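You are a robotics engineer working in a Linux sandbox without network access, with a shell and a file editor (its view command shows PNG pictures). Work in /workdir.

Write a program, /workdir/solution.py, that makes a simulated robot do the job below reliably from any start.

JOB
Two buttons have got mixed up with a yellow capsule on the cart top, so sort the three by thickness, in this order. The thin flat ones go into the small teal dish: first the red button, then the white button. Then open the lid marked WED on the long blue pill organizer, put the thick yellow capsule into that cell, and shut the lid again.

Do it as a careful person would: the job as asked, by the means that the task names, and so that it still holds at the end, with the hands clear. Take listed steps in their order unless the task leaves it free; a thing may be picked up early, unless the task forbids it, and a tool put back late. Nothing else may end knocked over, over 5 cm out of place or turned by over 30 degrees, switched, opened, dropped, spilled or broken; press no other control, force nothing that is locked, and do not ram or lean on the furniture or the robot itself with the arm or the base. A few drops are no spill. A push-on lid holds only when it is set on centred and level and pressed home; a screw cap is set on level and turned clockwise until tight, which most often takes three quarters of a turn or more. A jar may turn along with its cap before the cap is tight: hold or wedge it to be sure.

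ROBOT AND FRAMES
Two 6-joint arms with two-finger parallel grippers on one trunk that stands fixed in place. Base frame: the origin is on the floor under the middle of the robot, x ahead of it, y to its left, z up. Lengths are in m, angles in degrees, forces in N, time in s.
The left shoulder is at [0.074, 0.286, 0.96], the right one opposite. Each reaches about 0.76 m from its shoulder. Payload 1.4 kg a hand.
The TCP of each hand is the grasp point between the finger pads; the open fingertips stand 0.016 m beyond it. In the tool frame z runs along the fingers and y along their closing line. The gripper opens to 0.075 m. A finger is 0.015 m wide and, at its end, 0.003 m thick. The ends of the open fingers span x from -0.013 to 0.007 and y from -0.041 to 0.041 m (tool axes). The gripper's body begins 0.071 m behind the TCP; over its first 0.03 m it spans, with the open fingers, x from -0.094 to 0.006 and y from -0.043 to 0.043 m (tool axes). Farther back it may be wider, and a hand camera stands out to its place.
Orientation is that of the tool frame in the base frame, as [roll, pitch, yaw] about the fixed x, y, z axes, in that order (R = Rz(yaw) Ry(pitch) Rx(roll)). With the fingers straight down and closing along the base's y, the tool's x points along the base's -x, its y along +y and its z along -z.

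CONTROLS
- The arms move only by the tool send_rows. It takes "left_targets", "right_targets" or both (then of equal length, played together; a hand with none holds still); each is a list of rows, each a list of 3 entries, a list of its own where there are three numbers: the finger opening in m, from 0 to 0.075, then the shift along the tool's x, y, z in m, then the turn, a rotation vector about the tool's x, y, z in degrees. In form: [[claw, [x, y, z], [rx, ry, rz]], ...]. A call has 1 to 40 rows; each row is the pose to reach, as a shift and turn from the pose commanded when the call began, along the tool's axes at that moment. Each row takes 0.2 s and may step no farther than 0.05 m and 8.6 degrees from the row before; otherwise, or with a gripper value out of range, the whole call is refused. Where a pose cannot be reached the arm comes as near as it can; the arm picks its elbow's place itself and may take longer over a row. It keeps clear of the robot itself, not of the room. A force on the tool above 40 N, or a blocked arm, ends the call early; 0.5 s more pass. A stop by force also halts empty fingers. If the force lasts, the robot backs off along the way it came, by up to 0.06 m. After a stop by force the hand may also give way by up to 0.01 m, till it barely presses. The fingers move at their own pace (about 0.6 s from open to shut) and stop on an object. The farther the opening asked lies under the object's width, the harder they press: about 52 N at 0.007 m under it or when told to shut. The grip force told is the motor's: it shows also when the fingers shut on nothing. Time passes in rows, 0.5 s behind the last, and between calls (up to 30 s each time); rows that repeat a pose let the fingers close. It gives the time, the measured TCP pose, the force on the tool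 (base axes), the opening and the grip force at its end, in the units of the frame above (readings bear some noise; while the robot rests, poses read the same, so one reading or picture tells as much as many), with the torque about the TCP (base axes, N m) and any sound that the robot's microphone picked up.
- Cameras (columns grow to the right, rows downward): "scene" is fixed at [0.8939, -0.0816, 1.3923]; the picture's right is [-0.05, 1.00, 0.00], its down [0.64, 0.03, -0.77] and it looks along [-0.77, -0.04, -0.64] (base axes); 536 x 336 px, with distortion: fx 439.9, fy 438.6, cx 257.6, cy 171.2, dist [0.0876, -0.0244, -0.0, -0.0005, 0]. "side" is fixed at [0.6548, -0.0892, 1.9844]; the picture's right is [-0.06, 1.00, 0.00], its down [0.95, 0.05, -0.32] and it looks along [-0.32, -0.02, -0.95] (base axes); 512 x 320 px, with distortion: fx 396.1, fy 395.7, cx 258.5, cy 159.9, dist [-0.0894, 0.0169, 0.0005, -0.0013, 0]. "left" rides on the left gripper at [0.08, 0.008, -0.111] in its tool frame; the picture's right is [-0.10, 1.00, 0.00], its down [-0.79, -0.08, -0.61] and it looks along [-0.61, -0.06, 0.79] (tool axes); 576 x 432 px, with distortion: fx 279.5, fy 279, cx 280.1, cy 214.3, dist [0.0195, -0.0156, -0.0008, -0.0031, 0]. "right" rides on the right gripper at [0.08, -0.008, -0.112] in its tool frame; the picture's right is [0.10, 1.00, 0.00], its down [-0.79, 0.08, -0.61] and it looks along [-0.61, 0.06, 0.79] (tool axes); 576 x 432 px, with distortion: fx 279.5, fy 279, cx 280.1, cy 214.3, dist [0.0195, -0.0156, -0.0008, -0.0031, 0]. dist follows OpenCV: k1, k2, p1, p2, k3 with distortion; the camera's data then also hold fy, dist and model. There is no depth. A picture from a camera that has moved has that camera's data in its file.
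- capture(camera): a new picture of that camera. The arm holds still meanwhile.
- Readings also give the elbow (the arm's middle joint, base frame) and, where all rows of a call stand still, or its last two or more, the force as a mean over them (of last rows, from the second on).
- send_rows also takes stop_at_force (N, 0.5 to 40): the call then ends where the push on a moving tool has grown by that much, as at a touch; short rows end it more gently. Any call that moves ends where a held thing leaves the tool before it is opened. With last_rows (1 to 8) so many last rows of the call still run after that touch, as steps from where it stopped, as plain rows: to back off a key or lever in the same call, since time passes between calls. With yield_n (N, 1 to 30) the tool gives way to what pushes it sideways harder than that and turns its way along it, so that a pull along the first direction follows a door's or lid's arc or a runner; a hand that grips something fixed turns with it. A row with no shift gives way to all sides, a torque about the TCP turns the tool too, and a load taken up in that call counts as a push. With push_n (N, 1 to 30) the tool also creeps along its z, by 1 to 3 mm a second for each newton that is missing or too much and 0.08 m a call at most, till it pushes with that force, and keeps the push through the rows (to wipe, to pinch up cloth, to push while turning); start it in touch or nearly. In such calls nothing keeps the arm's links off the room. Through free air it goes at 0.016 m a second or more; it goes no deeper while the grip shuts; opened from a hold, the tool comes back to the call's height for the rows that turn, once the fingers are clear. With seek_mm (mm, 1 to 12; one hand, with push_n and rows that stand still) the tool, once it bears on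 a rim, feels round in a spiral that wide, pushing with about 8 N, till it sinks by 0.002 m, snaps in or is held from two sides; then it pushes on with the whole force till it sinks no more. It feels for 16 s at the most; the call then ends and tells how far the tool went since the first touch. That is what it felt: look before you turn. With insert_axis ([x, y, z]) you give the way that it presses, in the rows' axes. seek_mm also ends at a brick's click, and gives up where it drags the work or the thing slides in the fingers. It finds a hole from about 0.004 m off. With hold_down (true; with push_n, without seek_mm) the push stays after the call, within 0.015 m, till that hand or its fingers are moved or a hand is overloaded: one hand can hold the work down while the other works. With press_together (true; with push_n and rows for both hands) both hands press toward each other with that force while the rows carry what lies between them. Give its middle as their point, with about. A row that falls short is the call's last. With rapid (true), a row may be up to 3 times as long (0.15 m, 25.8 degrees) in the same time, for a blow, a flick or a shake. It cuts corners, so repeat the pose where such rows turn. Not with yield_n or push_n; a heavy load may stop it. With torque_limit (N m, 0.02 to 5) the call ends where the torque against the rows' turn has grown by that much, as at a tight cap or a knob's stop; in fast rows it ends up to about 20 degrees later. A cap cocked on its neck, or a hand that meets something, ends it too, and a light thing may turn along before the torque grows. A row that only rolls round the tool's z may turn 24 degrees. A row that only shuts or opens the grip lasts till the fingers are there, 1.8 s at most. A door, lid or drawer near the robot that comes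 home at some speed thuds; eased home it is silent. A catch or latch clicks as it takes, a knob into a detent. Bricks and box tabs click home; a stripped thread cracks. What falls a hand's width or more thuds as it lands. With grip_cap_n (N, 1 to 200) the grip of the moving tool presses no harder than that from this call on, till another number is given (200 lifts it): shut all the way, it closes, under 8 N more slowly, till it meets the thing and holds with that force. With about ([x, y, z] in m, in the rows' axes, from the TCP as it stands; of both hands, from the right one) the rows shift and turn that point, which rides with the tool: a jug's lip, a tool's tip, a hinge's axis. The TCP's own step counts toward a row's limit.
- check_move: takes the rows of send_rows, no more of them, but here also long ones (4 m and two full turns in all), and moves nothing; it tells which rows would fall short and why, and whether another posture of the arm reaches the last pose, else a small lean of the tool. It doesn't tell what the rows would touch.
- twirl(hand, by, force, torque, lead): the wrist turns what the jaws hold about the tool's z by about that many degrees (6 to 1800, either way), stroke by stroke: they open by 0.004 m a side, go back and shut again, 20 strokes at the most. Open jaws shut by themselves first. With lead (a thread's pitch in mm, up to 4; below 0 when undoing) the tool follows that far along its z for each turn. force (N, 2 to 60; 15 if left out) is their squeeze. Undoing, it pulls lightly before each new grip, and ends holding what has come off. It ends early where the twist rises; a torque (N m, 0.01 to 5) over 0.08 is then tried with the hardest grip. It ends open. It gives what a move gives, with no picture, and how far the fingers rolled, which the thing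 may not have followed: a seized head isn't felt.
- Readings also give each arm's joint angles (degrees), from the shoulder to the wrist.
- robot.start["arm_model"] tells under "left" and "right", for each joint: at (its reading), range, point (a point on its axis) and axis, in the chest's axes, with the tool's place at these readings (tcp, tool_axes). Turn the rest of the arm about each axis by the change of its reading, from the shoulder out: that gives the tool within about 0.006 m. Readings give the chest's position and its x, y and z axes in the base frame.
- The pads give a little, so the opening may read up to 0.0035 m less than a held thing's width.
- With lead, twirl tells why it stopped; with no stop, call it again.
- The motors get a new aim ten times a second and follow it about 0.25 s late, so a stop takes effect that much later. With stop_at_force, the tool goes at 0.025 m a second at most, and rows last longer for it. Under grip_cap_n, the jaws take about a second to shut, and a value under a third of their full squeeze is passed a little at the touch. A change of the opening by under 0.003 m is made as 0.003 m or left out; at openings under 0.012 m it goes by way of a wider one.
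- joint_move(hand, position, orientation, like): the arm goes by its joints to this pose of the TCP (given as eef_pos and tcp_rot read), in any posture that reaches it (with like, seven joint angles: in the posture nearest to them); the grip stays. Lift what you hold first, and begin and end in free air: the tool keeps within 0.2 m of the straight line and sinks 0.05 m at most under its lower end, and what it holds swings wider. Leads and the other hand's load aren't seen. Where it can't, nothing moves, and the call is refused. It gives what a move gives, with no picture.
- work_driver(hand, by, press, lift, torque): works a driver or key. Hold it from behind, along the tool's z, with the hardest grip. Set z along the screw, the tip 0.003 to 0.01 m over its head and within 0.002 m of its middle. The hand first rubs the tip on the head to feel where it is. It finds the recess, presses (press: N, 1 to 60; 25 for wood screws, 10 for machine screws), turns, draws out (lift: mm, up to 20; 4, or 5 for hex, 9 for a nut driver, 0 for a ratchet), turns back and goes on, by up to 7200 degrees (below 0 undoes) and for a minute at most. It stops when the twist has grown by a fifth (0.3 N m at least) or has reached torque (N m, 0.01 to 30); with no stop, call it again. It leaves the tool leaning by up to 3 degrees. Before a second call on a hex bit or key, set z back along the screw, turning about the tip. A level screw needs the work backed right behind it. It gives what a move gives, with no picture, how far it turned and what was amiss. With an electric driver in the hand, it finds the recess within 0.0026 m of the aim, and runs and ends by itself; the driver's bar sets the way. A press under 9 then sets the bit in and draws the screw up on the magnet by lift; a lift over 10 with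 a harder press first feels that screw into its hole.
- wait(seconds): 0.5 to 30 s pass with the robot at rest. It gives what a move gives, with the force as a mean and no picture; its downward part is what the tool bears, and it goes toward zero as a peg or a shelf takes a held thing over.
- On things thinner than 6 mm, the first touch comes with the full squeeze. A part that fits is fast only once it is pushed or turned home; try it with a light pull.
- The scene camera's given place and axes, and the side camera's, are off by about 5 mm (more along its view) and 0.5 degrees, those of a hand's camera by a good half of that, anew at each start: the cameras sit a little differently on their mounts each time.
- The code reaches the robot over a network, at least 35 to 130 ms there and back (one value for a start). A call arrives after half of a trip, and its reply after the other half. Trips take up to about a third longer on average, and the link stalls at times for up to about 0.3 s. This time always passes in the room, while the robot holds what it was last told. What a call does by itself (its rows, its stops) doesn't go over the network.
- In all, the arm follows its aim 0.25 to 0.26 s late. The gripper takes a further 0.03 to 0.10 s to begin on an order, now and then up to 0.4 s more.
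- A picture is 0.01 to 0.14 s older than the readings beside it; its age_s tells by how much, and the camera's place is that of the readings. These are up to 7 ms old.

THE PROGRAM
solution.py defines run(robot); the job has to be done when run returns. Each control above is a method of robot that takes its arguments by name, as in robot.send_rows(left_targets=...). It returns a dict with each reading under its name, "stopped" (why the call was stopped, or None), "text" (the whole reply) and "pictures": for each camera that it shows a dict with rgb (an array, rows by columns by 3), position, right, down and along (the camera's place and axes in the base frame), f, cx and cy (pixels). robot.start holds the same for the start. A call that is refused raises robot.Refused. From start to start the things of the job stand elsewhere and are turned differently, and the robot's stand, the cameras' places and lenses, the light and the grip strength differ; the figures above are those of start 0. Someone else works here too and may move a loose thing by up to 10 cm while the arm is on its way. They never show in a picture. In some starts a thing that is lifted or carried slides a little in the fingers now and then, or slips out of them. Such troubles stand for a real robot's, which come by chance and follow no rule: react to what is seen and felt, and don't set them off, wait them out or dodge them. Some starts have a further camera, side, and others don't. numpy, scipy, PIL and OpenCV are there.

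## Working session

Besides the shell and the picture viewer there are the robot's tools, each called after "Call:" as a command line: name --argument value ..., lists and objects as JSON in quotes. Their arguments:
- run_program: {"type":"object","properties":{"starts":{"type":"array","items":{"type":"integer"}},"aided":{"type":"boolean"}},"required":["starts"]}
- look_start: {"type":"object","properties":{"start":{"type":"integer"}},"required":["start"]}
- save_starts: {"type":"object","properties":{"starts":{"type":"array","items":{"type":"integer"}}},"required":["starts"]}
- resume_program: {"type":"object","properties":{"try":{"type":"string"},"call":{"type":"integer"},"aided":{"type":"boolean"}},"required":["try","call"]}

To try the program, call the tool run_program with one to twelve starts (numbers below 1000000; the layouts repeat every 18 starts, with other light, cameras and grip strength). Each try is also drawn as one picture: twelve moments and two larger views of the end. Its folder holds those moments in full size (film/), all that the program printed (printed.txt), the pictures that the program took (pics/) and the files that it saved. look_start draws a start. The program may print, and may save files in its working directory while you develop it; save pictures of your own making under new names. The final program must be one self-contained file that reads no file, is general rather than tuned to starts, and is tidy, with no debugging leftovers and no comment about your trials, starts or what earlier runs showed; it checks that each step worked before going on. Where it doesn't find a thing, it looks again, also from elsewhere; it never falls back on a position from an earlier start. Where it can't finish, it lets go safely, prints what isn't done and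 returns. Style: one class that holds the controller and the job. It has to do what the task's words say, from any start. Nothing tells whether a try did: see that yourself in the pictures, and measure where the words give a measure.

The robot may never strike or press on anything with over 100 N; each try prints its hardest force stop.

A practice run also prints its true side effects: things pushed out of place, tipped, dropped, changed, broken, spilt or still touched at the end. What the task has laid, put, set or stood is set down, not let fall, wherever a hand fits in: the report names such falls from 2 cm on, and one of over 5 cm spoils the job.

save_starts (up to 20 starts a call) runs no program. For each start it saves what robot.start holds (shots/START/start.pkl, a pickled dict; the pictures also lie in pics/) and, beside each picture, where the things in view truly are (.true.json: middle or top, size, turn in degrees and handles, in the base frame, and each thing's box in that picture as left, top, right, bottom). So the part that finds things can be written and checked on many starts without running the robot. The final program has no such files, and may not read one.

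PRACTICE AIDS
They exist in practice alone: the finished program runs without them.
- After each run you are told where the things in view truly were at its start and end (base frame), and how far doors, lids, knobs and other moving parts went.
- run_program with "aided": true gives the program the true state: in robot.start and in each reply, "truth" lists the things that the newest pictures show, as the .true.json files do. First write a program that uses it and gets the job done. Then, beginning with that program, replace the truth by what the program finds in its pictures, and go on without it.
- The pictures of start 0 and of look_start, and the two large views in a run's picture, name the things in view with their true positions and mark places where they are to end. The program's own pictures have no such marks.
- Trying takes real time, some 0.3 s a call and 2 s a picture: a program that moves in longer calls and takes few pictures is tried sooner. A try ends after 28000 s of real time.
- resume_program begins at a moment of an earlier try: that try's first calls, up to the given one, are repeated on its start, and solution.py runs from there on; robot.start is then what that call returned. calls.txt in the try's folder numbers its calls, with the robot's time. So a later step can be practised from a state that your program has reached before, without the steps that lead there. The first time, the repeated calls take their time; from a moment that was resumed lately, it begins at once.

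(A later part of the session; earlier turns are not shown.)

```bash
cd /workdir; ls; wc -l src/*.py; cat exp/e20.py; for s in 14 10 16 7 15; do echo "#### $s"; sed -n '/== ROLLED/,$p' runs/034_start$s/log.txt | cut -c1-200 | head -70; done
```

```text
build.sh
cal0.pkl
cmp.py
crops.py
crops2.py
draw.py
ed.py
exp
fit.py
m.py
mkres.py
mkshots.py
mont.py
pics
rp.py
runs
sc.py
sc2.py
sc3.py
shots
solution.py
src
src_ctx4
src_ctx5
src_ctx6
start0
summ.sh
t.py
t2.py
t3.py
t4.py
t5.py
t6.py
t7.py
t8.py
tools_sum.py
tr.py
tv.py
view
  257 src/a_head.py
   35 src/a_init.py
  332 src/b_vision.py
  152 src/c_motion.py
  124 src/d_plan.py
  124 src/dev.py
  392 src/e_job.py
 1416 total
def job(c):
    c.survey(); c.use('left')
    if not c.lid_is_free(CAPSULE):
        c.move(CAPSULE, c.plan_aside, c.set_aside, c.lid_is_free); c.use('left')
    c.look_at_lid(); plan=c.plan_catch(); c.grip('left',plan.gap)
    print('== ROLLED')
    c.travel('left', c.at_cell([-0.10,-0.08,0.125],plan), 0.06); c.look('left')
    c.glide('left', [c.at_cell([-0.09,-0.075,0.095],plan)]); c.look('left')
    keep=c.error['left'].copy(), dict(c.things)
    for p in ([-0.075,-0.055,0.065],[-0.05,-0.03,0.045]):
        c.glide('left', [c.at_cell(p,plan)]); c.look('left')
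        c.error['left'],c.things=keep[0].copy(),dict(keep[1])
    print('== CONTACT')
    c.grip('left',0.04); finger=TIP+[0,0.02,0]
    c.settle('left',c.at_cell([-0.046,-0.005,0.012],plan,finger),0.001)
    x0=c.true('organizer')[0]['centre'][0]
    for x in np.arange(-0.036,-0.012,0.002):
        c.glide('left',[c.at_cell([x,-0.005,0.012],plan,finger)],0.02,touching=True)
        d=c.true('organizer')[0]['centre'][0]-x0
        print('WALL',c.in_organizer(c.tip('left',finger))*1000,round(d*1000))
        if d>0.0025: break
    c.glide('left',[c.at_cell([-0.055,-0.005,0.014],plan,finger)],0.03)
    c.glide('left',[c.at_cell([-0.055,-0.02,0.06],plan)],0.05)
    c.grip('left',0.0,20.)
    c.settle('left',c.at_cell([-0.012,-0.02,0.042],plan),0.001)
    for z in np.arange(0.038,0.012,-0.003):
        c.glide('left',[c.at_cell([-0.012,-0.02,z],plan)],0.02,touching=True)
        print('TOP',round(z*1000),c.in_organizer(c.tip('left'))*1000,c.reading['left_force'])
    c.glide('left',[c.at_cell([-0.055,-0.02,0.08],plan)],0.05)
#### 14
== ROLLED
#45 t=117.2 left tip to [367.4 -99.2 125. ] miss [-0.1  1.  -4.5] 0.9deg F [-0.1, 0.8, 1.9] 
#46 look left err [ 1.3 13.3 -7.6  3.9  2.4 -1.8] A org[-4.6  3.6] red[-0.6  3.6] cap[1.8 3. ]
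#47 t=120.3 left tip to [375.5 -94.5  95. ] miss [ 0.4 -1.1  3. ] 0.7deg F [-0.7, -0.6, 2.2] 
#48 look left err [ 0.3 11.5 -8.7  4.   2.2 -2. ] A org[-3.9  4.1] red[-0.3  3.5] cap[0.7 3.5]
#49 t=123.4 left tip to [391.1 -73.9  65. ] miss [-1.4 -0.5 -1.3] 0.2deg F [-0.6, 0.5, 2.8] 
#50 look left err [  0.5  10.8 -10.6   4.4   2.4  -1.7] A org[-4.   4.2] red[-0.2  3.3] cap[0.6 4.3]
#51 t=126.4 left tip to [416.1 -48.9  45. ] miss [ 1.1  0.6 -0.3] 0.3deg F [-0.2, -0.5, 2.1] 
#52 look left err [  0.6   7.5 -12.2   3.5   2.1  -3. ]  org[-3.2  4.1] red[-2.6  0.6] cap[ 0.1 -0.2]
== CONTACT
#53 left grip (0.04,) -> 0.0398 0.0 tip [-49.1 -29.1  44.7] org [([0.47, -0.023, 0.812], -90.0, 0)] lid [-0.0] 
#54 t=130.9 left tip to [427.6 -31.5  28.9] miss [-0.4  0.1  0.3] 0.3deg F [-0.9, -1.7, 3.0] 
#55 t=132.8 left tip to [437.6 -31.5  28.9] miss [ 1.7 -3.   3.4] 1.0deg F [-2.8, 2.9, 2.8] 
WALL [-34.1  -8.4  15.4] 0
#56 t=134.6 left tip to [439.6 -31.5  28.9] miss [ 1.6 -1.4 -0.2] 0.2deg F [-1.4, 0.7, 1.5] 
WALL [-32.4  -6.4  11.8] 0
#57 t=136.2 left tip to [441.6 -31.5  28.9] miss [-0.2 -0.2 -0.3] 0.2deg F [-0.9, 0.7, 1.3] 
WALL [-32.2  -5.3  11.7] 0
#58 t=137.8 left tip to [443.6 -31.5  28.9] miss [-0.1 -1.2 -0.2] 0.1deg F [-3.1, 3.0, 2.3] 
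WALL [-30.1  -6.2  11.8] 1
#59 t=139.4 left tip to [445.6 -31.5  28.9] miss [ 0.5 -2.8  1.7] 0.5deg F [-1.9, 1.4, 1.8] 
WALL [-27.4  -8.   13.7] 4
#60 t=141.7 left tip to [418.6 -31.5  30.9] miss [ 0.6  1.1 -0.8] 0.4deg F [2.8, -2.2, -2.2] 
#61 t=143.9 left tip to [411.1 -38.9  60. ] miss [ 1.9 -2.7  4.6] 0.3deg F [0.9, 0.3, -2.8] 
#62 left grip (0.0, 20.0) -> 0.0 0.0 tip [-52.6 -24.   67.5] org [([0.474, -0.023, 0.812], -90.0, 0)] lid [-0.0] 
#63 t=149.1 left tip to [454.1 -38.9  42. ] miss [-1.8  1.6 -3. ] 0.2deg F [-2.5, 1.8, 1.5] 
#64 t=150.7 left tip to [454.1 -38.9  42. ] miss [ 0.2 -1.1 -0.6] 0.2deg F [-0.6, -0.4, -2.5] 
#65 t=152.2 left tip to [454.1 -38.9  42. ] miss [-0.5  0.5 -1.1] 0.5deg F [2.0, -4.1, -2.5] 
#66 t=153.8 left tip to [454.1 -38.9  42. ] miss [-0.6  0.7  0.4] 0.3deg F [1.0, -1.8, -2.0] 
#67 t=155.6 left tip to [454.1 -38.9  38. ] miss [-0.1  0.6 -0.2] 0.3deg F [-1.6, 2.0, 1.4] 
TOP 38 [-12.1 -19.4  37.8] [-1.6, 2.0, 1.4]
#68 t=157.2 left tip to [454.1 -38.9  35. ] miss [0.5 0.9 1.4] 0.3deg F [-3.1, 1.9, 2.6] 
TOP 35 [-11.5 -19.   36.4] [-3.1, 1.9, 2.6]
#69 t=159.0 left tip to [454.1 -38.9  32. ] miss [1.2 0.1 4.1] 0.6deg F [-2.0, 2.4, 3.3] 
TOP 32 [-10.8 -19.8  36.2] [-2.0, 2.4, 3.3]
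#70 t=160.8 left tip to [454.1 -38.9  29. ] miss [ 2.4 -0.7  6.9] 1.1deg F [-2.5, 1.6, 3.4] 
TOP 29 [ -9.5 -20.7  36.1] [-2.5, 1.6, 3.4]
#71 t=162.8 left tip to [454.1 -38.9  26. ] miss [ 3.2 -1.7  9.8] 1.8deg F [-1.9, 1.8, 4.2] 
TOP 26 [ -8.7 -21.8  36.1] [-1.9, 1.8, 4.2]
   #72 AT morning pill organizer [0.476, -0.024, 0.812] -90.0
#72 t=165.0 left tip to [454.1 -38.9  23. ] miss [ 4.4 -3.1 12.4] 2.4deg F [-3.0, 2.1, 4.5] 
TOP 23 [ -7.4 -23.2  35.8] [-3.0, 2.1, 4.5]
#73 t=167.4 left tip to [454.1 -38.9  20. ] miss [ 5.8 -3.9 15.1] 3.0deg F [-1.5, 2.4, 4.5] 
TOP 20 [ -6.  -24.1  35.6] [-1.5, 2.4, 4.5]
#74 t=169.8 left tip to [454.1 -38.9  17. ] miss [ 6.6 -5.  17.7] 3.7deg F [-2.6, 0.9, 4.2] 
TOP 17 [ -5.1 -25.2  35.3] [-2.6, 0.9, 4.2]
#75 t=172.3 left tip to [454.1 -38.9  14. ] miss [ 7.3 -5.5 20.4] 4.4deg F [-2.2, 2.5, 5.5] 
TOP 14 [ -4.4 -25.8  35.2] [-2.2, 2.5, 5.5]
#76 t=175.2 left tip to [411.1 -38.9  80. ] miss [ 1.  -1.   1.8] 0.2deg F [1.5, -2.4, -1.9] 
#### 10
== ROLLED
#18 t=63.8 left tip to [343.7  -9.2 125. ] miss [ 0.5 -0.2 -1.6] 0.4deg F [-0.5, 0.1, 2.0] 
#19 look left err [-6.9 -4.9  1.4  0.  -1.6 -0.6] A org[5.3 1.3] whi[-0.2 -0.7] cap[-1.2 -0.7]
#20 t=67.5 left tip to [355.2  -3.6  95. ] miss [1.1 2.8 0. ] 0.7deg F [-0.9, -1.5, 1.3] 
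#21 look left err [-7.5 -4.9  2.  -0.  -1.6 -0.6] A org[5.2 1. ] whi[ 0.2 -0.1] cap[-0.7 -0.4]
#22 t=70.8 left tip to [370.3  15.9  65. ] miss [-0.5  0.5 -0.5] 0.2deg F [-1.0, -0.7, 3.1] 
#23 look left err [-7.6 -4.5  3.2 -0.1 -1.5 -0.7] A org[5.1 0.7] whi[ 0.4 -0.2] cap[-0.6  0.3]
#24 t=74.4 left tip to [395.2  40.9  45. ] miss [0.  0.2 0.1] 0.2deg F [-0.4, -0.8, 2.5] 
#25 look left err [ -9.9 -18.    6.    0.4  -0.6  -1.3]  org[5.7 1. ] cap[ 1.4 -3.1]
== CONTACT
#26 left grip (0.04,) -> 0.04 0.1 tip [-50.5 -30.   44.7] org [([0.44, 0.07, 0.812], -90.0, 0)] lid [-0.0] 
#27 t=78.8 left tip to [406.7  58.4  28.9] miss [ 0.   0.4 -0.1] 0.1deg F [0.4, -0.9, 2.2] 
#28 t=80.9 left tip to [416.7  58.4  28.9] miss [ 1.4 -2.6  2.7] 0.7deg F [-2.5, 1.7, 1.8] 
WALL [-34.4  -7.8  14.7] 1
#29 t=82.5 left tip to [418.7  58.4  28.9] miss [ 1.1 -2.7 -0.2] 0.4deg F [-2.5, 1.5, 2.7] 
WALL [-32.9  -7.6  11.8] 1
#30 t=84.2 left tip to [420.7  58.4  28.9] miss [-0.4 -1.3 -0.5] 0.3deg F [0.6, -0.8, 3.2] 
WALL [-32.4  -6.3  11.5] 1
#31 t=85.8 left tip to [422.7  58.4  28.9] miss [ 1.6 -2.5  0.7] 0.2deg F [-2.4, 1.5, 1.3] 
WALL [-28.3  -7.6  12.7] 4
#32 t=88.3 left tip to [397.7  58.3  30.9] miss [ 1.6 -0.3 -0.2] 0.4deg F [1.6, -1.9, -2.3] 
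#33 t=90.5 left tip to [390.2  50.9  60. ] miss [ 2.4 -3.9  7. ] 1.4deg F [0.7, 0.3, -2.9] 
#34 left grip (0.0, 20.0) -> 0.0 32.3 tip [-53.2 -24.4  67.8] org [([0.445, 0.069, 0.812], -90.0, 0)] lid [-0.0] 
#35 t=96.4 left tip to [433.2  51.   42. ] miss [-2.3  0.5 -2.6] 0.6deg F [-2.3, 0.4, 2.3] 
#36 t=98.1 left tip to [433.2  51.   42. ] miss [ 0.7  0.2 -1.1] 0.4deg F [-1.4, 1.0, 1.5] 
#37 t=99.8 left tip to [433.2  51.   42. ] miss [ 0.9 -0.7  1.7] 0.4deg F [2.6, -1.5, -2.2] 
#38 t=101.4 left tip to [433.2  51.   42. ] miss [-2.3  1.1 -2.6] 0.7deg F [2.3, -0.6, -2.7] 
#39 t=103.1 left tip to [433.2  51.   38. ] miss [ 0.9 -1.   2.1] 0.5deg F [-0.8, 1.1, 2.0] 
TOP 38 [-11.  -21.1  40.2] [-0.8, 1.1, 2.0]
#40 t=104.9 left tip to [433.2  51.   35. ] miss [ 0.4 -1.   0.2] 0.4deg F [-2.2, 1.0, 3.0] 
TOP 35 [-11.6 -21.1  35.3] [-2.2, 1.0, 3.0]
#41 t=106.6 left tip to [433.2  51.   32. ] miss [ 0.5 -0.5  1.4] 0.3deg F [0.9, 0.2, 2.6] 
TOP 32 [-11.4 -20.5  33.5] [0.9, 0.2, 2.6]
#42 t=108.5 left tip to [433.2  51.   29. ] miss [-0.1  0.1  0.1] 0.2deg F [0.7, -0.5, 2.8] 
TOP 29 [-12.1 -19.9  29.1] [0.7, -0.5, 2.8]
#43 t=110.1 left tip to [433.2  51.   26. ] miss [ 0.2 -0.5  1.7] 0.5deg F [0.0, -0.2, 2.4] 
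TOP 26 [-11.7 -20.5  27.8] [0.0, -0.2, 2.4]
#44 t=112.0 left tip to [433.2  51.   23. ] miss [ 1.7 -1.6  4.5] 1.0deg F [-0.7, 1.0, 2.9] 
TOP 23 [-10.2 -21.7  27.7] [-0.7, 1.0, 2.9]
#45 t=113.8 left tip to [433.2  51.   20. ] miss [ 3.5 -2.7  7.1] 2.0deg F [-1.3, 1.9, 3.6] 
TOP 20 [ -8.3 -22.8  27.5] [-1.3, 1.9, 3.6]
#46 t=115.9 left tip to [433.2  51.   17. ] miss [ 4.5 -3.4  9.8] 2.4deg F [-0.7, 0.7, 3.3] 
TOP 17 [ -7.3 -23.6  27.3] [-0.7, 0.7, 3.3]
#47 t=118.2 left tip to [433.2  51.   14. ] miss [ 5.7 -5.  12.7] 3.2deg F [-1.1, 0.1, 3.1] 
TOP 14 [ -6.  -25.2  27.3] [-1.1, 0.1, 3.1]
#48 t=121.2 left tip to [390.2  50.9  80. ] miss [ 1.  -0.2 -0.4] 0.5deg F [2.7, -0.9, -1.9] 
#### 16
== ROLLED
#23 t=74.9 left tip to [422.6  -2.3 125. ] miss [ 3.2 -1.7  1.1] 0.7deg F [0.9, 0.0, 1.8] 
#24 look left err [  3.7   8.1 -11.   -0.6   1.8   0.1] A org[1.3 1.8] red[1.4 1.3] cap[-0.5  0.6]
#25 t=77.5 left tip to [432.4   0.6  95. ] miss [-0.8 -1.5  0.4] 0.5deg F [0.1, 0.3, 1.4] 
#26 look left err [  3.    6.6 -10.1  -0.6   1.9  -0.1] A org[1.6 1.9] red[1.7 1.9] cap[-1.1  1.2]
#27 t=80.4 left tip to [447.5  20.7  65. ] miss [-0.7 -0.3  0.6] 0.1deg F [-0.7, -1.2, 2.3] 
#28 look left err [  2.3   5.7 -11.6  -0.3   1.6   0.2] A org[2.3 2.2] red[1.2 2. ] cap[-2.   1.1]
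#29 t=83.2 left tip to [472.1  46.1  45. ] miss [0.4 0.8 0.2] 0.1deg F [-0.1, 0.0, 3.0] 
#30 look left err [  0.9   6.3 -10.8  -1.9   1.6  -0.7]  org[2.6 1.9] red[1.6 2.3] cap[-1.6  1.1]
== CONTACT
#31 left grip (0.04,) -> 0.0402 0.0 tip [-49.7 -29.1  45.1] org [([0.52, 0.075, 0.812], -90.0, 0)] lid [-0.0] 
#32 t=87.6 left tip to [483.4  63.7  28.9] miss [ 0.2  0.1 -1.3] 0.1deg F [-0.1, 0.0, 2.7] 
#33 t=89.2 left tip to [483.4  63.7  28.9] miss [-0.4  0.2 -2. ] 0.4deg F [1.2, -0.3, -1.3] 
#34 t=90.8 left tip to [483.4  63.7  28.9] miss [-0.6  0.2 -1.4] 0.2deg F [1.0, -2.0, -1.3] 
#35 t=92.3 left tip to [483.4  63.7  28.9] miss [-0.5  0.3 -1.2] 0.2deg F [2.0, -1.4, -3.1] 
#36 t=94.3 left tip to [493.4  63.9  28.9] miss [ 5.5 -4.1  7.4] 1.0deg F [-2.3, 0.6, 1.8] 
WALL [-30.3  -9.6  19.4] 0
#37 t=96.3 left tip to [495.4  63.9  28.9] miss [-0.2 -0.6  0.1] 0.4deg F [0.0, -0.6, 2.8] 
WALL [-34.3  -5.7  12.1] 0
#38 t=97.9 left tip to [497.4  63.9  28.9] miss [ 5.4 -2.7  6.6] 1.0deg F [-3.1, 0.8, 2.2] 
WALL [-26.3  -8.   18.6] 2
#39 t=99.7 left tip to [499.4  64.   28.9] miss [ 0.8 -0.   1.6] 0.4deg F [0.5, -0.2, 2.6] 
WALL [-29.1  -5.2  13.6] 2
#40 t=101.2 left tip to [501.4  64.   28.9] miss [ 3.5 -1.6  3.7] 0.5deg F [-2.3, 1.0, 3.0] 
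WALL [-24.4  -6.7  15.7] 4
#41 t=103.8 left tip to [474.4  63.6  30.9] miss [ 0.   2.9 -1.7] 0.3deg F [3.5, -1.4, -2.6] 
#42 t=106.0 left tip to [467.  56.  60.] miss [ 3.4 -3.7  6.9] 0.8deg F [0.4, 2.2, -3.1] 
#43 left grip (0.0, 20.0) -> 0.0 30.4 tip [-51.3 -24.   68.5] org [([0.524, 0.075, 0.812], -90.0, 0)] lid [-0.0] 
#44 t=111.8 left tip to [510.   56.7  42. ] miss [-1.6 -0.1  0. ] 0.3deg F [-3.0, 0.7, 2.7] 
#45 t=113.3 left tip to [510.   56.7  42. ] miss [ 1.3 -0.3  2.3] 0.4deg F [-2.8, 1.3, 0.7] 
#46 t=114.9 left tip to [510.   56.7  42. ] miss [-0.2 -0.7 -0.1] 0.1deg F [0.3, -0.1, 2.4] 
#47 t=116.5 left tip to [510.   56.7  38. ] miss [-0.7  0.1 -1.4] 0.2deg F [0.3, 1.0, 2.1] 
TOP 38 [-12.7 -19.9  36.6] [0.3, 1.0, 2.1]
#48 t=118.1 left tip to [510.   56.7  35. ] miss [-0.4  0.8 -0.5] 0.1deg F [0.2, -0.1, 2.7] 
TOP 35 [-12.4 -19.1  34.5] [0.2, -0.1, 2.7]
#49 t=119.7 left tip to [510.   56.7  32. ] miss [ 2.1 -0.4  2.3] 0.6deg F [-2.7, 2.0, 2.9] 
TOP 32 [ -9.9 -20.3  34.4] [-2.7, 2.0, 2.9]
#50 t=121.5 left tip to [510.   56.7  29. ] miss [ 2.7 -1.5  4.9] 1.2deg F [0.4, 1.0, 1.8] 
TOP 29 [ -9.2 -21.6  34.1] [0.4, 1.0, 1.8]
#51 t=123.4 left tip to [510.   56.7  26. ] miss [ 3.7 -2.4  7.6] 2.0deg F [-1.2, 0.6, 2.4] 
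TOP 26 [ -8.2 -22.6  34. ] [-1.2, 0.6, 2.4]
#52 t=125.4 left tip to [510.   56.7  23. ] miss [ 3.6 -3.5 10.1] 2.2deg F [-1.2, 0.4, 3.4] 
TOP 23 [ -8.3 -23.7  33.6] [-1.2, 0.4, 3.4]
#53 t=127.6 left tip to [510.   56.7  20. ] miss [ 4.8 -4.2 12.8] 2.9deg F [-2.7, 1.9, 4.6] 
TOP 20 [ -7.  -24.5  33.4] [-2.7, 1.9, 4.6]
#54 t=130.0 left tip to [510.   56.7  17. ] miss [ 5.4 -4.7 15.6] 3.4deg F [-1.6, 1.2, 4.3] 
TOP 17 [ -6.4 -25.   33.4] [-1.6, 1.2, 4.3]
#55 t=132.4 left tip to [510.   56.7  14. ] miss [ 6.4 -6.4 18.1] 4.3deg F [-0.5, 0.9, 3.5] 
TOP 14 [ -5.3 -26.8  33. ] [-0.5, 0.9, 3.5]
#56 t=135.1 left tip to [467.  56.  80.] miss [ 2.4  1.5 -0.5] 0.4deg F [2.5, -0.5, -3.1] 
#### 7
== ROLLED
#22 t=73.6 left tip to [401.6  -5.2 125. ] miss [-0.3  0.6  1.2] 0.3deg F [0.7, 0.3, 1.8] 
#23 look left err [ 0.1  7.1  0.8  3.7 -1.3 -0.7] A org[3.5 2.3] red[-1.9  4.2] cap[1.7 2.4]
#24 t=76.8 left tip to [409.8  -0.5  95. ] miss [-1.  -0.9 -0.4] 0.4deg F [-0.3, -0.3, 3.0] 
#25 look left err [-0.8  5.3 -0.2  3.6 -1.  -0.7] A org[3.6 2.6] red[-1.6  4.2] cap[2.  3.5]
#26 t=79.7 left tip to [425.4  19.2  65. ] miss [-0.4 -0.6 -0.3] 0.3deg F [0.1, -0.1, 2.2] 
#27 look left err [-0.5  4.7 -0.5  3.5 -0.8 -0.7] A org[4.1 2. ] red[-2.5  5.1] cap[1.2 5.2]
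#28 t=82.6 left tip to [451.   43.7  45. ] miss [ 0.2 -0.  -0.2] 0.4deg F [-0.9, -0.7, 2.4] 
#29 look left err [-0.6 -0.2 -1.   3.4 -0.2 -1.2]  org[3.8 2.6] red[-3.6  2.1] cap[3.2 2.1]
== CONTACT
#30 left grip (0.04,) -> 0.0403 0.0 tip [-49.8 -29.8  44.7] org [([0.498, 0.07, 0.812], -90.0, 0)] lid [-0.0] 
#31 t=87.1 left tip to [462.9  60.8  28.9] miss [-0.9  0.7  0.3] 0.3deg F [-0.6, -1.0, 3.2] 
#32 t=88.6 left tip to [462.9  60.8  28.9] miss [-0.7  0.6 -0.6] 0.3deg F [-0.9, -0.5, 2.4] 
#33 t=90.2 left tip to [462.9  60.8  28.9] miss [-0.1  0.6 -1.8] 0.3deg F [-0.4, -0.1, 1.8] 
#34 t=91.7 left tip to [462.9  60.8  28.9] miss [-0.6  0.4 -1.3] 0.2deg F [1.3, 0.7, -1.6] 
#35 t=93.7 left tip to [472.8  60.6  28.9] miss [-1.1  2.1 -1.7] 0.5deg F [-3.1, 0.9, 1.4] 
WALL [-37.4  -2.8  10.3] 0
#36 t=95.4 left tip to [474.8  60.6  28.9] miss [-1.2  1.8 -0.6] 0.3deg F [-2.6, 1.5, 0.6] 
WALL [-35.4  -3.3  11.4] 0
#37 t=97.0 left tip to [476.8  60.5  28.9] miss [-1.   1.1 -0.3] 0.3deg F [-2.5, 0.8, 1.6] 
WALL [-33.1  -3.9  11.7] 0
#38 t=98.5 left tip to [478.8  60.5  28.9] miss [-1.8  1.3  0.1] 0.3deg F [-3.3, 0.9, 0.8] 
WALL [-31.9  -3.7  12.1] 0
#39 t=100.3 left tip to [480.8  60.4  28.9] miss [-1.9  0.5 -0.7] 0.3deg F [-3.7, 1.5, 1.4] 
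WALL [-30.1  -4.6  11.2] 2
#40 t=102.0 left tip to [482.8  60.4  28.9] miss [-1.8  0.6 -0.8] 0.4deg F [-2.4, 1.3, 1.7] 
WALL [-28.   -4.4  11.1] 4
#41 t=104.4 left tip to [453.9  61.   30.9] miss [-0.4  0.1 -2.6] 0.5deg F [3.5, -0.5, -2.7] 
#42 t=106.5 left tip to [446.2  53.8  60. ] miss [-1.2  1.2 -1.6] 0.4deg F [0.5, 0.0, -2.7] 
#43 left grip (0.0, 20.0) -> 0.0 38.6 tip [-55.9 -19.2  60.2] org [([0.502, 0.07, 0.812], -90.0, 0)] lid [-0.0] 
#44 t=111.6 left tip to [489.2  52.8  42. ] miss [ 1.  -0.3  1.4] 0.5deg F [-2.9, 1.4, 1.0] 
#45 t=113.2 left tip to [489.2  52.8  42. ] miss [ 0.4 -0.7  0.6] 0.3deg F [-0.3, -0.9, -3.0] 
#46 t=114.7 left tip to [489.2  52.8  42. ] miss [ 0.6 -0.7  0.6] 0.3deg F [0.1, -0.7, -2.6] 
#47 t=116.3 left tip to [489.2  52.8  42. ] miss [0.4 1.  0.3] 0.2deg F [1.8, -2.6, -2.7] 
#48 t=118.0 left tip to [489.2  52.8  38. ] miss [-1.   1.5  0. ] 0.4deg F [-0.5, -1.6, 2.9] 
TOP 38 [-13.  -18.5  37.9] [-0.5, -1.6, 2.9]
#49 t=119.6 left tip to [489.2  52.8  35. ] miss [-1.   0.6  0.6] 0.2deg F [-1.6, 0.9, 2.6] 
TOP 35 [-13.  -19.4  35.6] [-1.6, 0.9, 2.6]
#50 t=121.1 left tip to [489.2  52.8  32. ] miss [-1.5  0.1  0.4] 0.3deg F [-2.2, 0.7, 2.7] 
TOP 32 [-13.5 -19.9  32.3] [-2.2, 0.7, 2.7]
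#51 t=122.7 left tip to [489.2  52.8  29. ] miss [-0.5 -0.8  3.2] 0.3deg F [-2.0, 1.2, 3.1] 
TOP 29 [-12.4 -20.9  32.2] [-2.0, 1.2, 3.1]
#52 t=124.4 left tip to [489.2  52.8  26. ] miss [ 0.8 -1.3  5.9] 0.9deg F [-2.8, 2.0, 2.7] 
TOP 26 [-11.1 -21.4  32.1] [-2.8, 2.0, 2.7]
#53 t=126.4 left tip to [489.2  52.8  23. ] miss [ 1.9 -2.4  8.7] 1.7deg F [-2.1, 1.9, 3.5] 
TOP 23 [ -9.9 -22.5  32.1] [-2.1, 1.9, 3.5]
#54 t=128.5 left tip to [489.2  52.8  20. ] miss [ 3.9 -3.2 11.5] 2.2deg F [-2.8, 0.3, 3.9] 
TOP 20 [ -7.8 -23.3  32. ] [-2.8, 0.3, 3.9]
#55 t=130.7 left tip to [489.2  52.8  17. ] miss [ 4.4 -4.7 14.2] 2.9deg F [-1.7, 0.9, 4.3] 
TOP 17 [ -7.2 -24.9  31.8] [-1.7, 0.9, 4.3]
#56 t=133.0 left tip to [489.2  52.8  14. ] miss [ 6.1 -5.4 17. ] 3.6deg F [-2.7, 1.7, 4.1] 
TOP 14 [ -5.5 -25.6  31.8] [-2.7, 1.7, 4.1]
#57 t=135.8 left tip to [446.2  53.8  80. ] miss [ 1.4 -0.9  1.5] 0.6deg F [2.7, -1.9, -3.0] 
#### 15
== ROLLED
#52 t=126.0 left tip to [426.4  19.9 125. ] miss [-0.5 -0.8 -3.3] 0.6deg F [0.1, -0.7, 2.1] 
#53 look left err [ 10.    3.7 -12.6   2.6   4.3  -1.2] A org[ 0.  -4.5] red[1.4 2.6] cap[2.1 1.8]
#54 t=128.7 left tip to [431.1  22.2  95. ] miss [-0.  -0.1  0.3] 0.1deg F [0.5, 0.6, 2.2] 
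#55 look left err [ 10.3   3.2 -13.    2.9   4.2  -1. ] A org[ 0.1 -4.1] red[1.4 2.5] cap[1.4 1.4]
#56 t=131.9 left tip to [445.7  43.   65. ] miss [-1.1  0.   0. ] 0.3deg F [0.2, -0.4, 3.0] 
#57 look left err [  8.4   1.6 -14.3   2.8   4.   -1. ] A org[ 1.1 -3.5] red[1.3 2. ] cap[0.6 1.3]
#58 t=134.7 left tip to [470.5  68.3  45. ] miss [-0.6  2.3 -1.4] 0.2deg F [-0.3, -0.5, 2.9] 
#59 look left err [  8.6   2.2 -15.9   2.    3.6  -1.5]  org[ 2.  -4.1] red[-0.1  2.6] cap[-0.7  2.2]
== CONTACT
#60 left grip (0.04,) -> 0.0396 0.2 tip [-50.8 -28.   43.5] org [([0.52, 0.103, 0.812], -90.0, 0)] lid [-0.0] 
#61 t=139.1 left tip to [481.8  85.9  28.9] miss [ 0.8 -2.2  1.8] 0.3deg F [-2.8, 0.8, 2.0] 
#62 t=140.7 left tip to [481.8  85.9  28.9] miss [ 2.4 -1.1  1.2] 0.8deg F [-0.5, -0.8, 2.4] 
#63 t=142.3 left tip to [481.8  85.9  28.9] miss [ 0.5 -0.6 -0.6] 0.3deg F [1.6, -0.7, -3.8] 
#64 t=143.9 left tip to [481.8  85.9  28.9] miss [ 0.7  0.2 -0.6] 0.3deg F [2.1, -2.4, -2.3] 
#65 t=145.9 left tip to [491.8  86.   28.9] miss [-0.3 -1.9  4.6] 0.6deg F [-2.0, 0.6, 1.5] 
WALL [-36.1  -7.1  16.6] 0
#66 t=147.7 left tip to [493.8  86.   28.9] miss [ 0.7 -1.9  4.4] 0.5deg F [-2.7, 1.0, 2.2] 
WALL [-33.1  -7.1  16.4] 0
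#67 t=149.5 left tip to [495.8  86.   28.9] miss [ 0.4 -2.1  4.4] 0.5deg F [-2.5, 1.0, 2.3] 
WALL [-31.4  -7.2  16.4] 0
#68 t=151.3 left tip to [497.8  86.   28.9] miss [-0.7 -1.4  3.8] 0.4deg F [-3.1, -0.3, 2.0] 
WALL [-30.6  -6.5  15.8] 0
#69 t=153.0 left tip to [499.8  86.1  28.9] miss [ 0.5 -1.8  4.3] 0.6deg F [-2.9, 0.7, 1.9] 
WALL [-27.3  -7.   16.3] 0
#70 t=154.8 left tip to [501.8  86.1  28.9] miss [-0.2 -1.5  3.3] 0.5deg F [-2.2, 0.6, 2.4] 
WALL [-26.1  -6.7  15.3] 0
#71 t=156.6 left tip to [503.8  86.1  28.9] miss [-0.4 -2.4  2.7] 0.5deg F [-2.7, 0.0, 1.8] 
WALL [-24.3  -7.5  14.7] 2
#72 t=158.4 left tip to [505.8  86.1  28.9] miss [-0.5 -2.7  3.3] 0.5deg F [-3.2, 0.6, 2.4] 
WALL [-22.4  -7.8  15.3] 4
#73 t=161.0 left tip to [472.8  85.8  30.9] miss [-0.4  3.3 -3.7] 0.6deg F [2.8, -0.8, -2.1] 
#74 t=163.2 left tip to [465.3  78.3  60. ] miss [ 1.  -2.1  4.5] 0.8deg F [0.1, 1.0, -3.2] 
#75 left grip (0.0, 20.0) -> 0.0 45.9 tip [-54.1 -21.8  65.2] org [([0.524, 0.103, 0.812], -89.0, 0)] lid [-0.0] 
#76 t=168.8 left tip to [508.3  78.7  42. ] miss [-1.  -0.5  1.9] 0.2deg F [-2.7, 0.5, 2.8] 
#77 t=170.5 left tip to [508.3  78.7  42. ] miss [-0.7 -0.5 -0.6] 0.1deg F [-2.7, 0.6, 2.3] 
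#78 t=172.1 left tip to [508.3  78.7  42. ] miss [ 0.2 -0.3 -0.4] 0.2deg F [-2.4, 0.8, 0.6] 
#79 t=173.7 left tip to [508.3  78.7  38. ] miss [ 0.1 -0.6  0.7] 0.3deg F [-1.6, 0.6, 1.7] 
TOP 38 [-11.9 -20.6  38.7] [-1.6, 0.6, 1.7]
#80 t=175.2 left tip to [508.3  78.7  35. ] miss [ 0.5 -0.3  1.1] 0.3deg F [-2.5, 1.8, 2.7] 
TOP 35 [-11.5 -20.3  36.1] [-2.5, 1.8, 2.7]
#81 t=177.1 left tip to [508.3  78.7  32. ] miss [ 1.4 -1.2  3.8] 0.6deg F [-2.3, 0.9, 3.3] 
TOP 32 [-10.5 -21.2  35.9] [-2.3, 0.9, 3.3]
#82 t=178.9 left tip to [508.3  78.7  29. ] miss [ 2.4 -1.7  6.3] 1.5deg F [-0.1, -1.7, 3.2] 
TOP 29 [ -9.4 -21.8  35.6] [-0.1, -1.7, 3.2]
#83 t=180.9 left tip to [508.3  78.7  26. ] miss [ 2.8 -1.9  9.1] 2.0deg F [-0.6, -0.4, 2.0] 
TOP 26 [ -9.  -22.1  35.5] [-0.6, -0.4, 2.0]
#84 t=183.1 left tip to [508.3  78.7  23. ] miss [ 3.3 -2.2 11.5] 2.4deg F [-1.9, -0.1, 3.6] 
TOP 23 [ -8.5 -22.4  35. ] [-1.9, -0.1, 3.6]
#85 t=185.3 left tip to [508.3  78.7  20. ] miss [ 4.  -2.7 14.4] 3.0deg F [-1.3, 0.0, 4.0] 
TOP 20 [ -7.7 -23.   35. ] [-1.3, 0.0, 4.0]
#86 t=187.7 left tip to [508.3  78.7  17. ] miss [ 4.4 -3.1 17. ] 3.6deg F [-2.5, 0.5, 5.2] 
TOP 17 [ -7.3 -23.4  34.8] [-2.5, 0.5, 5.2]
#87 t=190.3 left tip to [508.3  78.7  14. ] miss [ 5.8 -3.4 19.9] 4.2deg F [-2.4, 0.4, 4.2] 
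TOP 14 [ -5.8 -23.7  34.8] [-2.4, 0.4, 4.2]
#88 t=193.1 left tip to [465.3  78.3  80. ] miss [1.2 0.5 1.2] 0.3deg F [2.3, -1.0, -3.2] 
```

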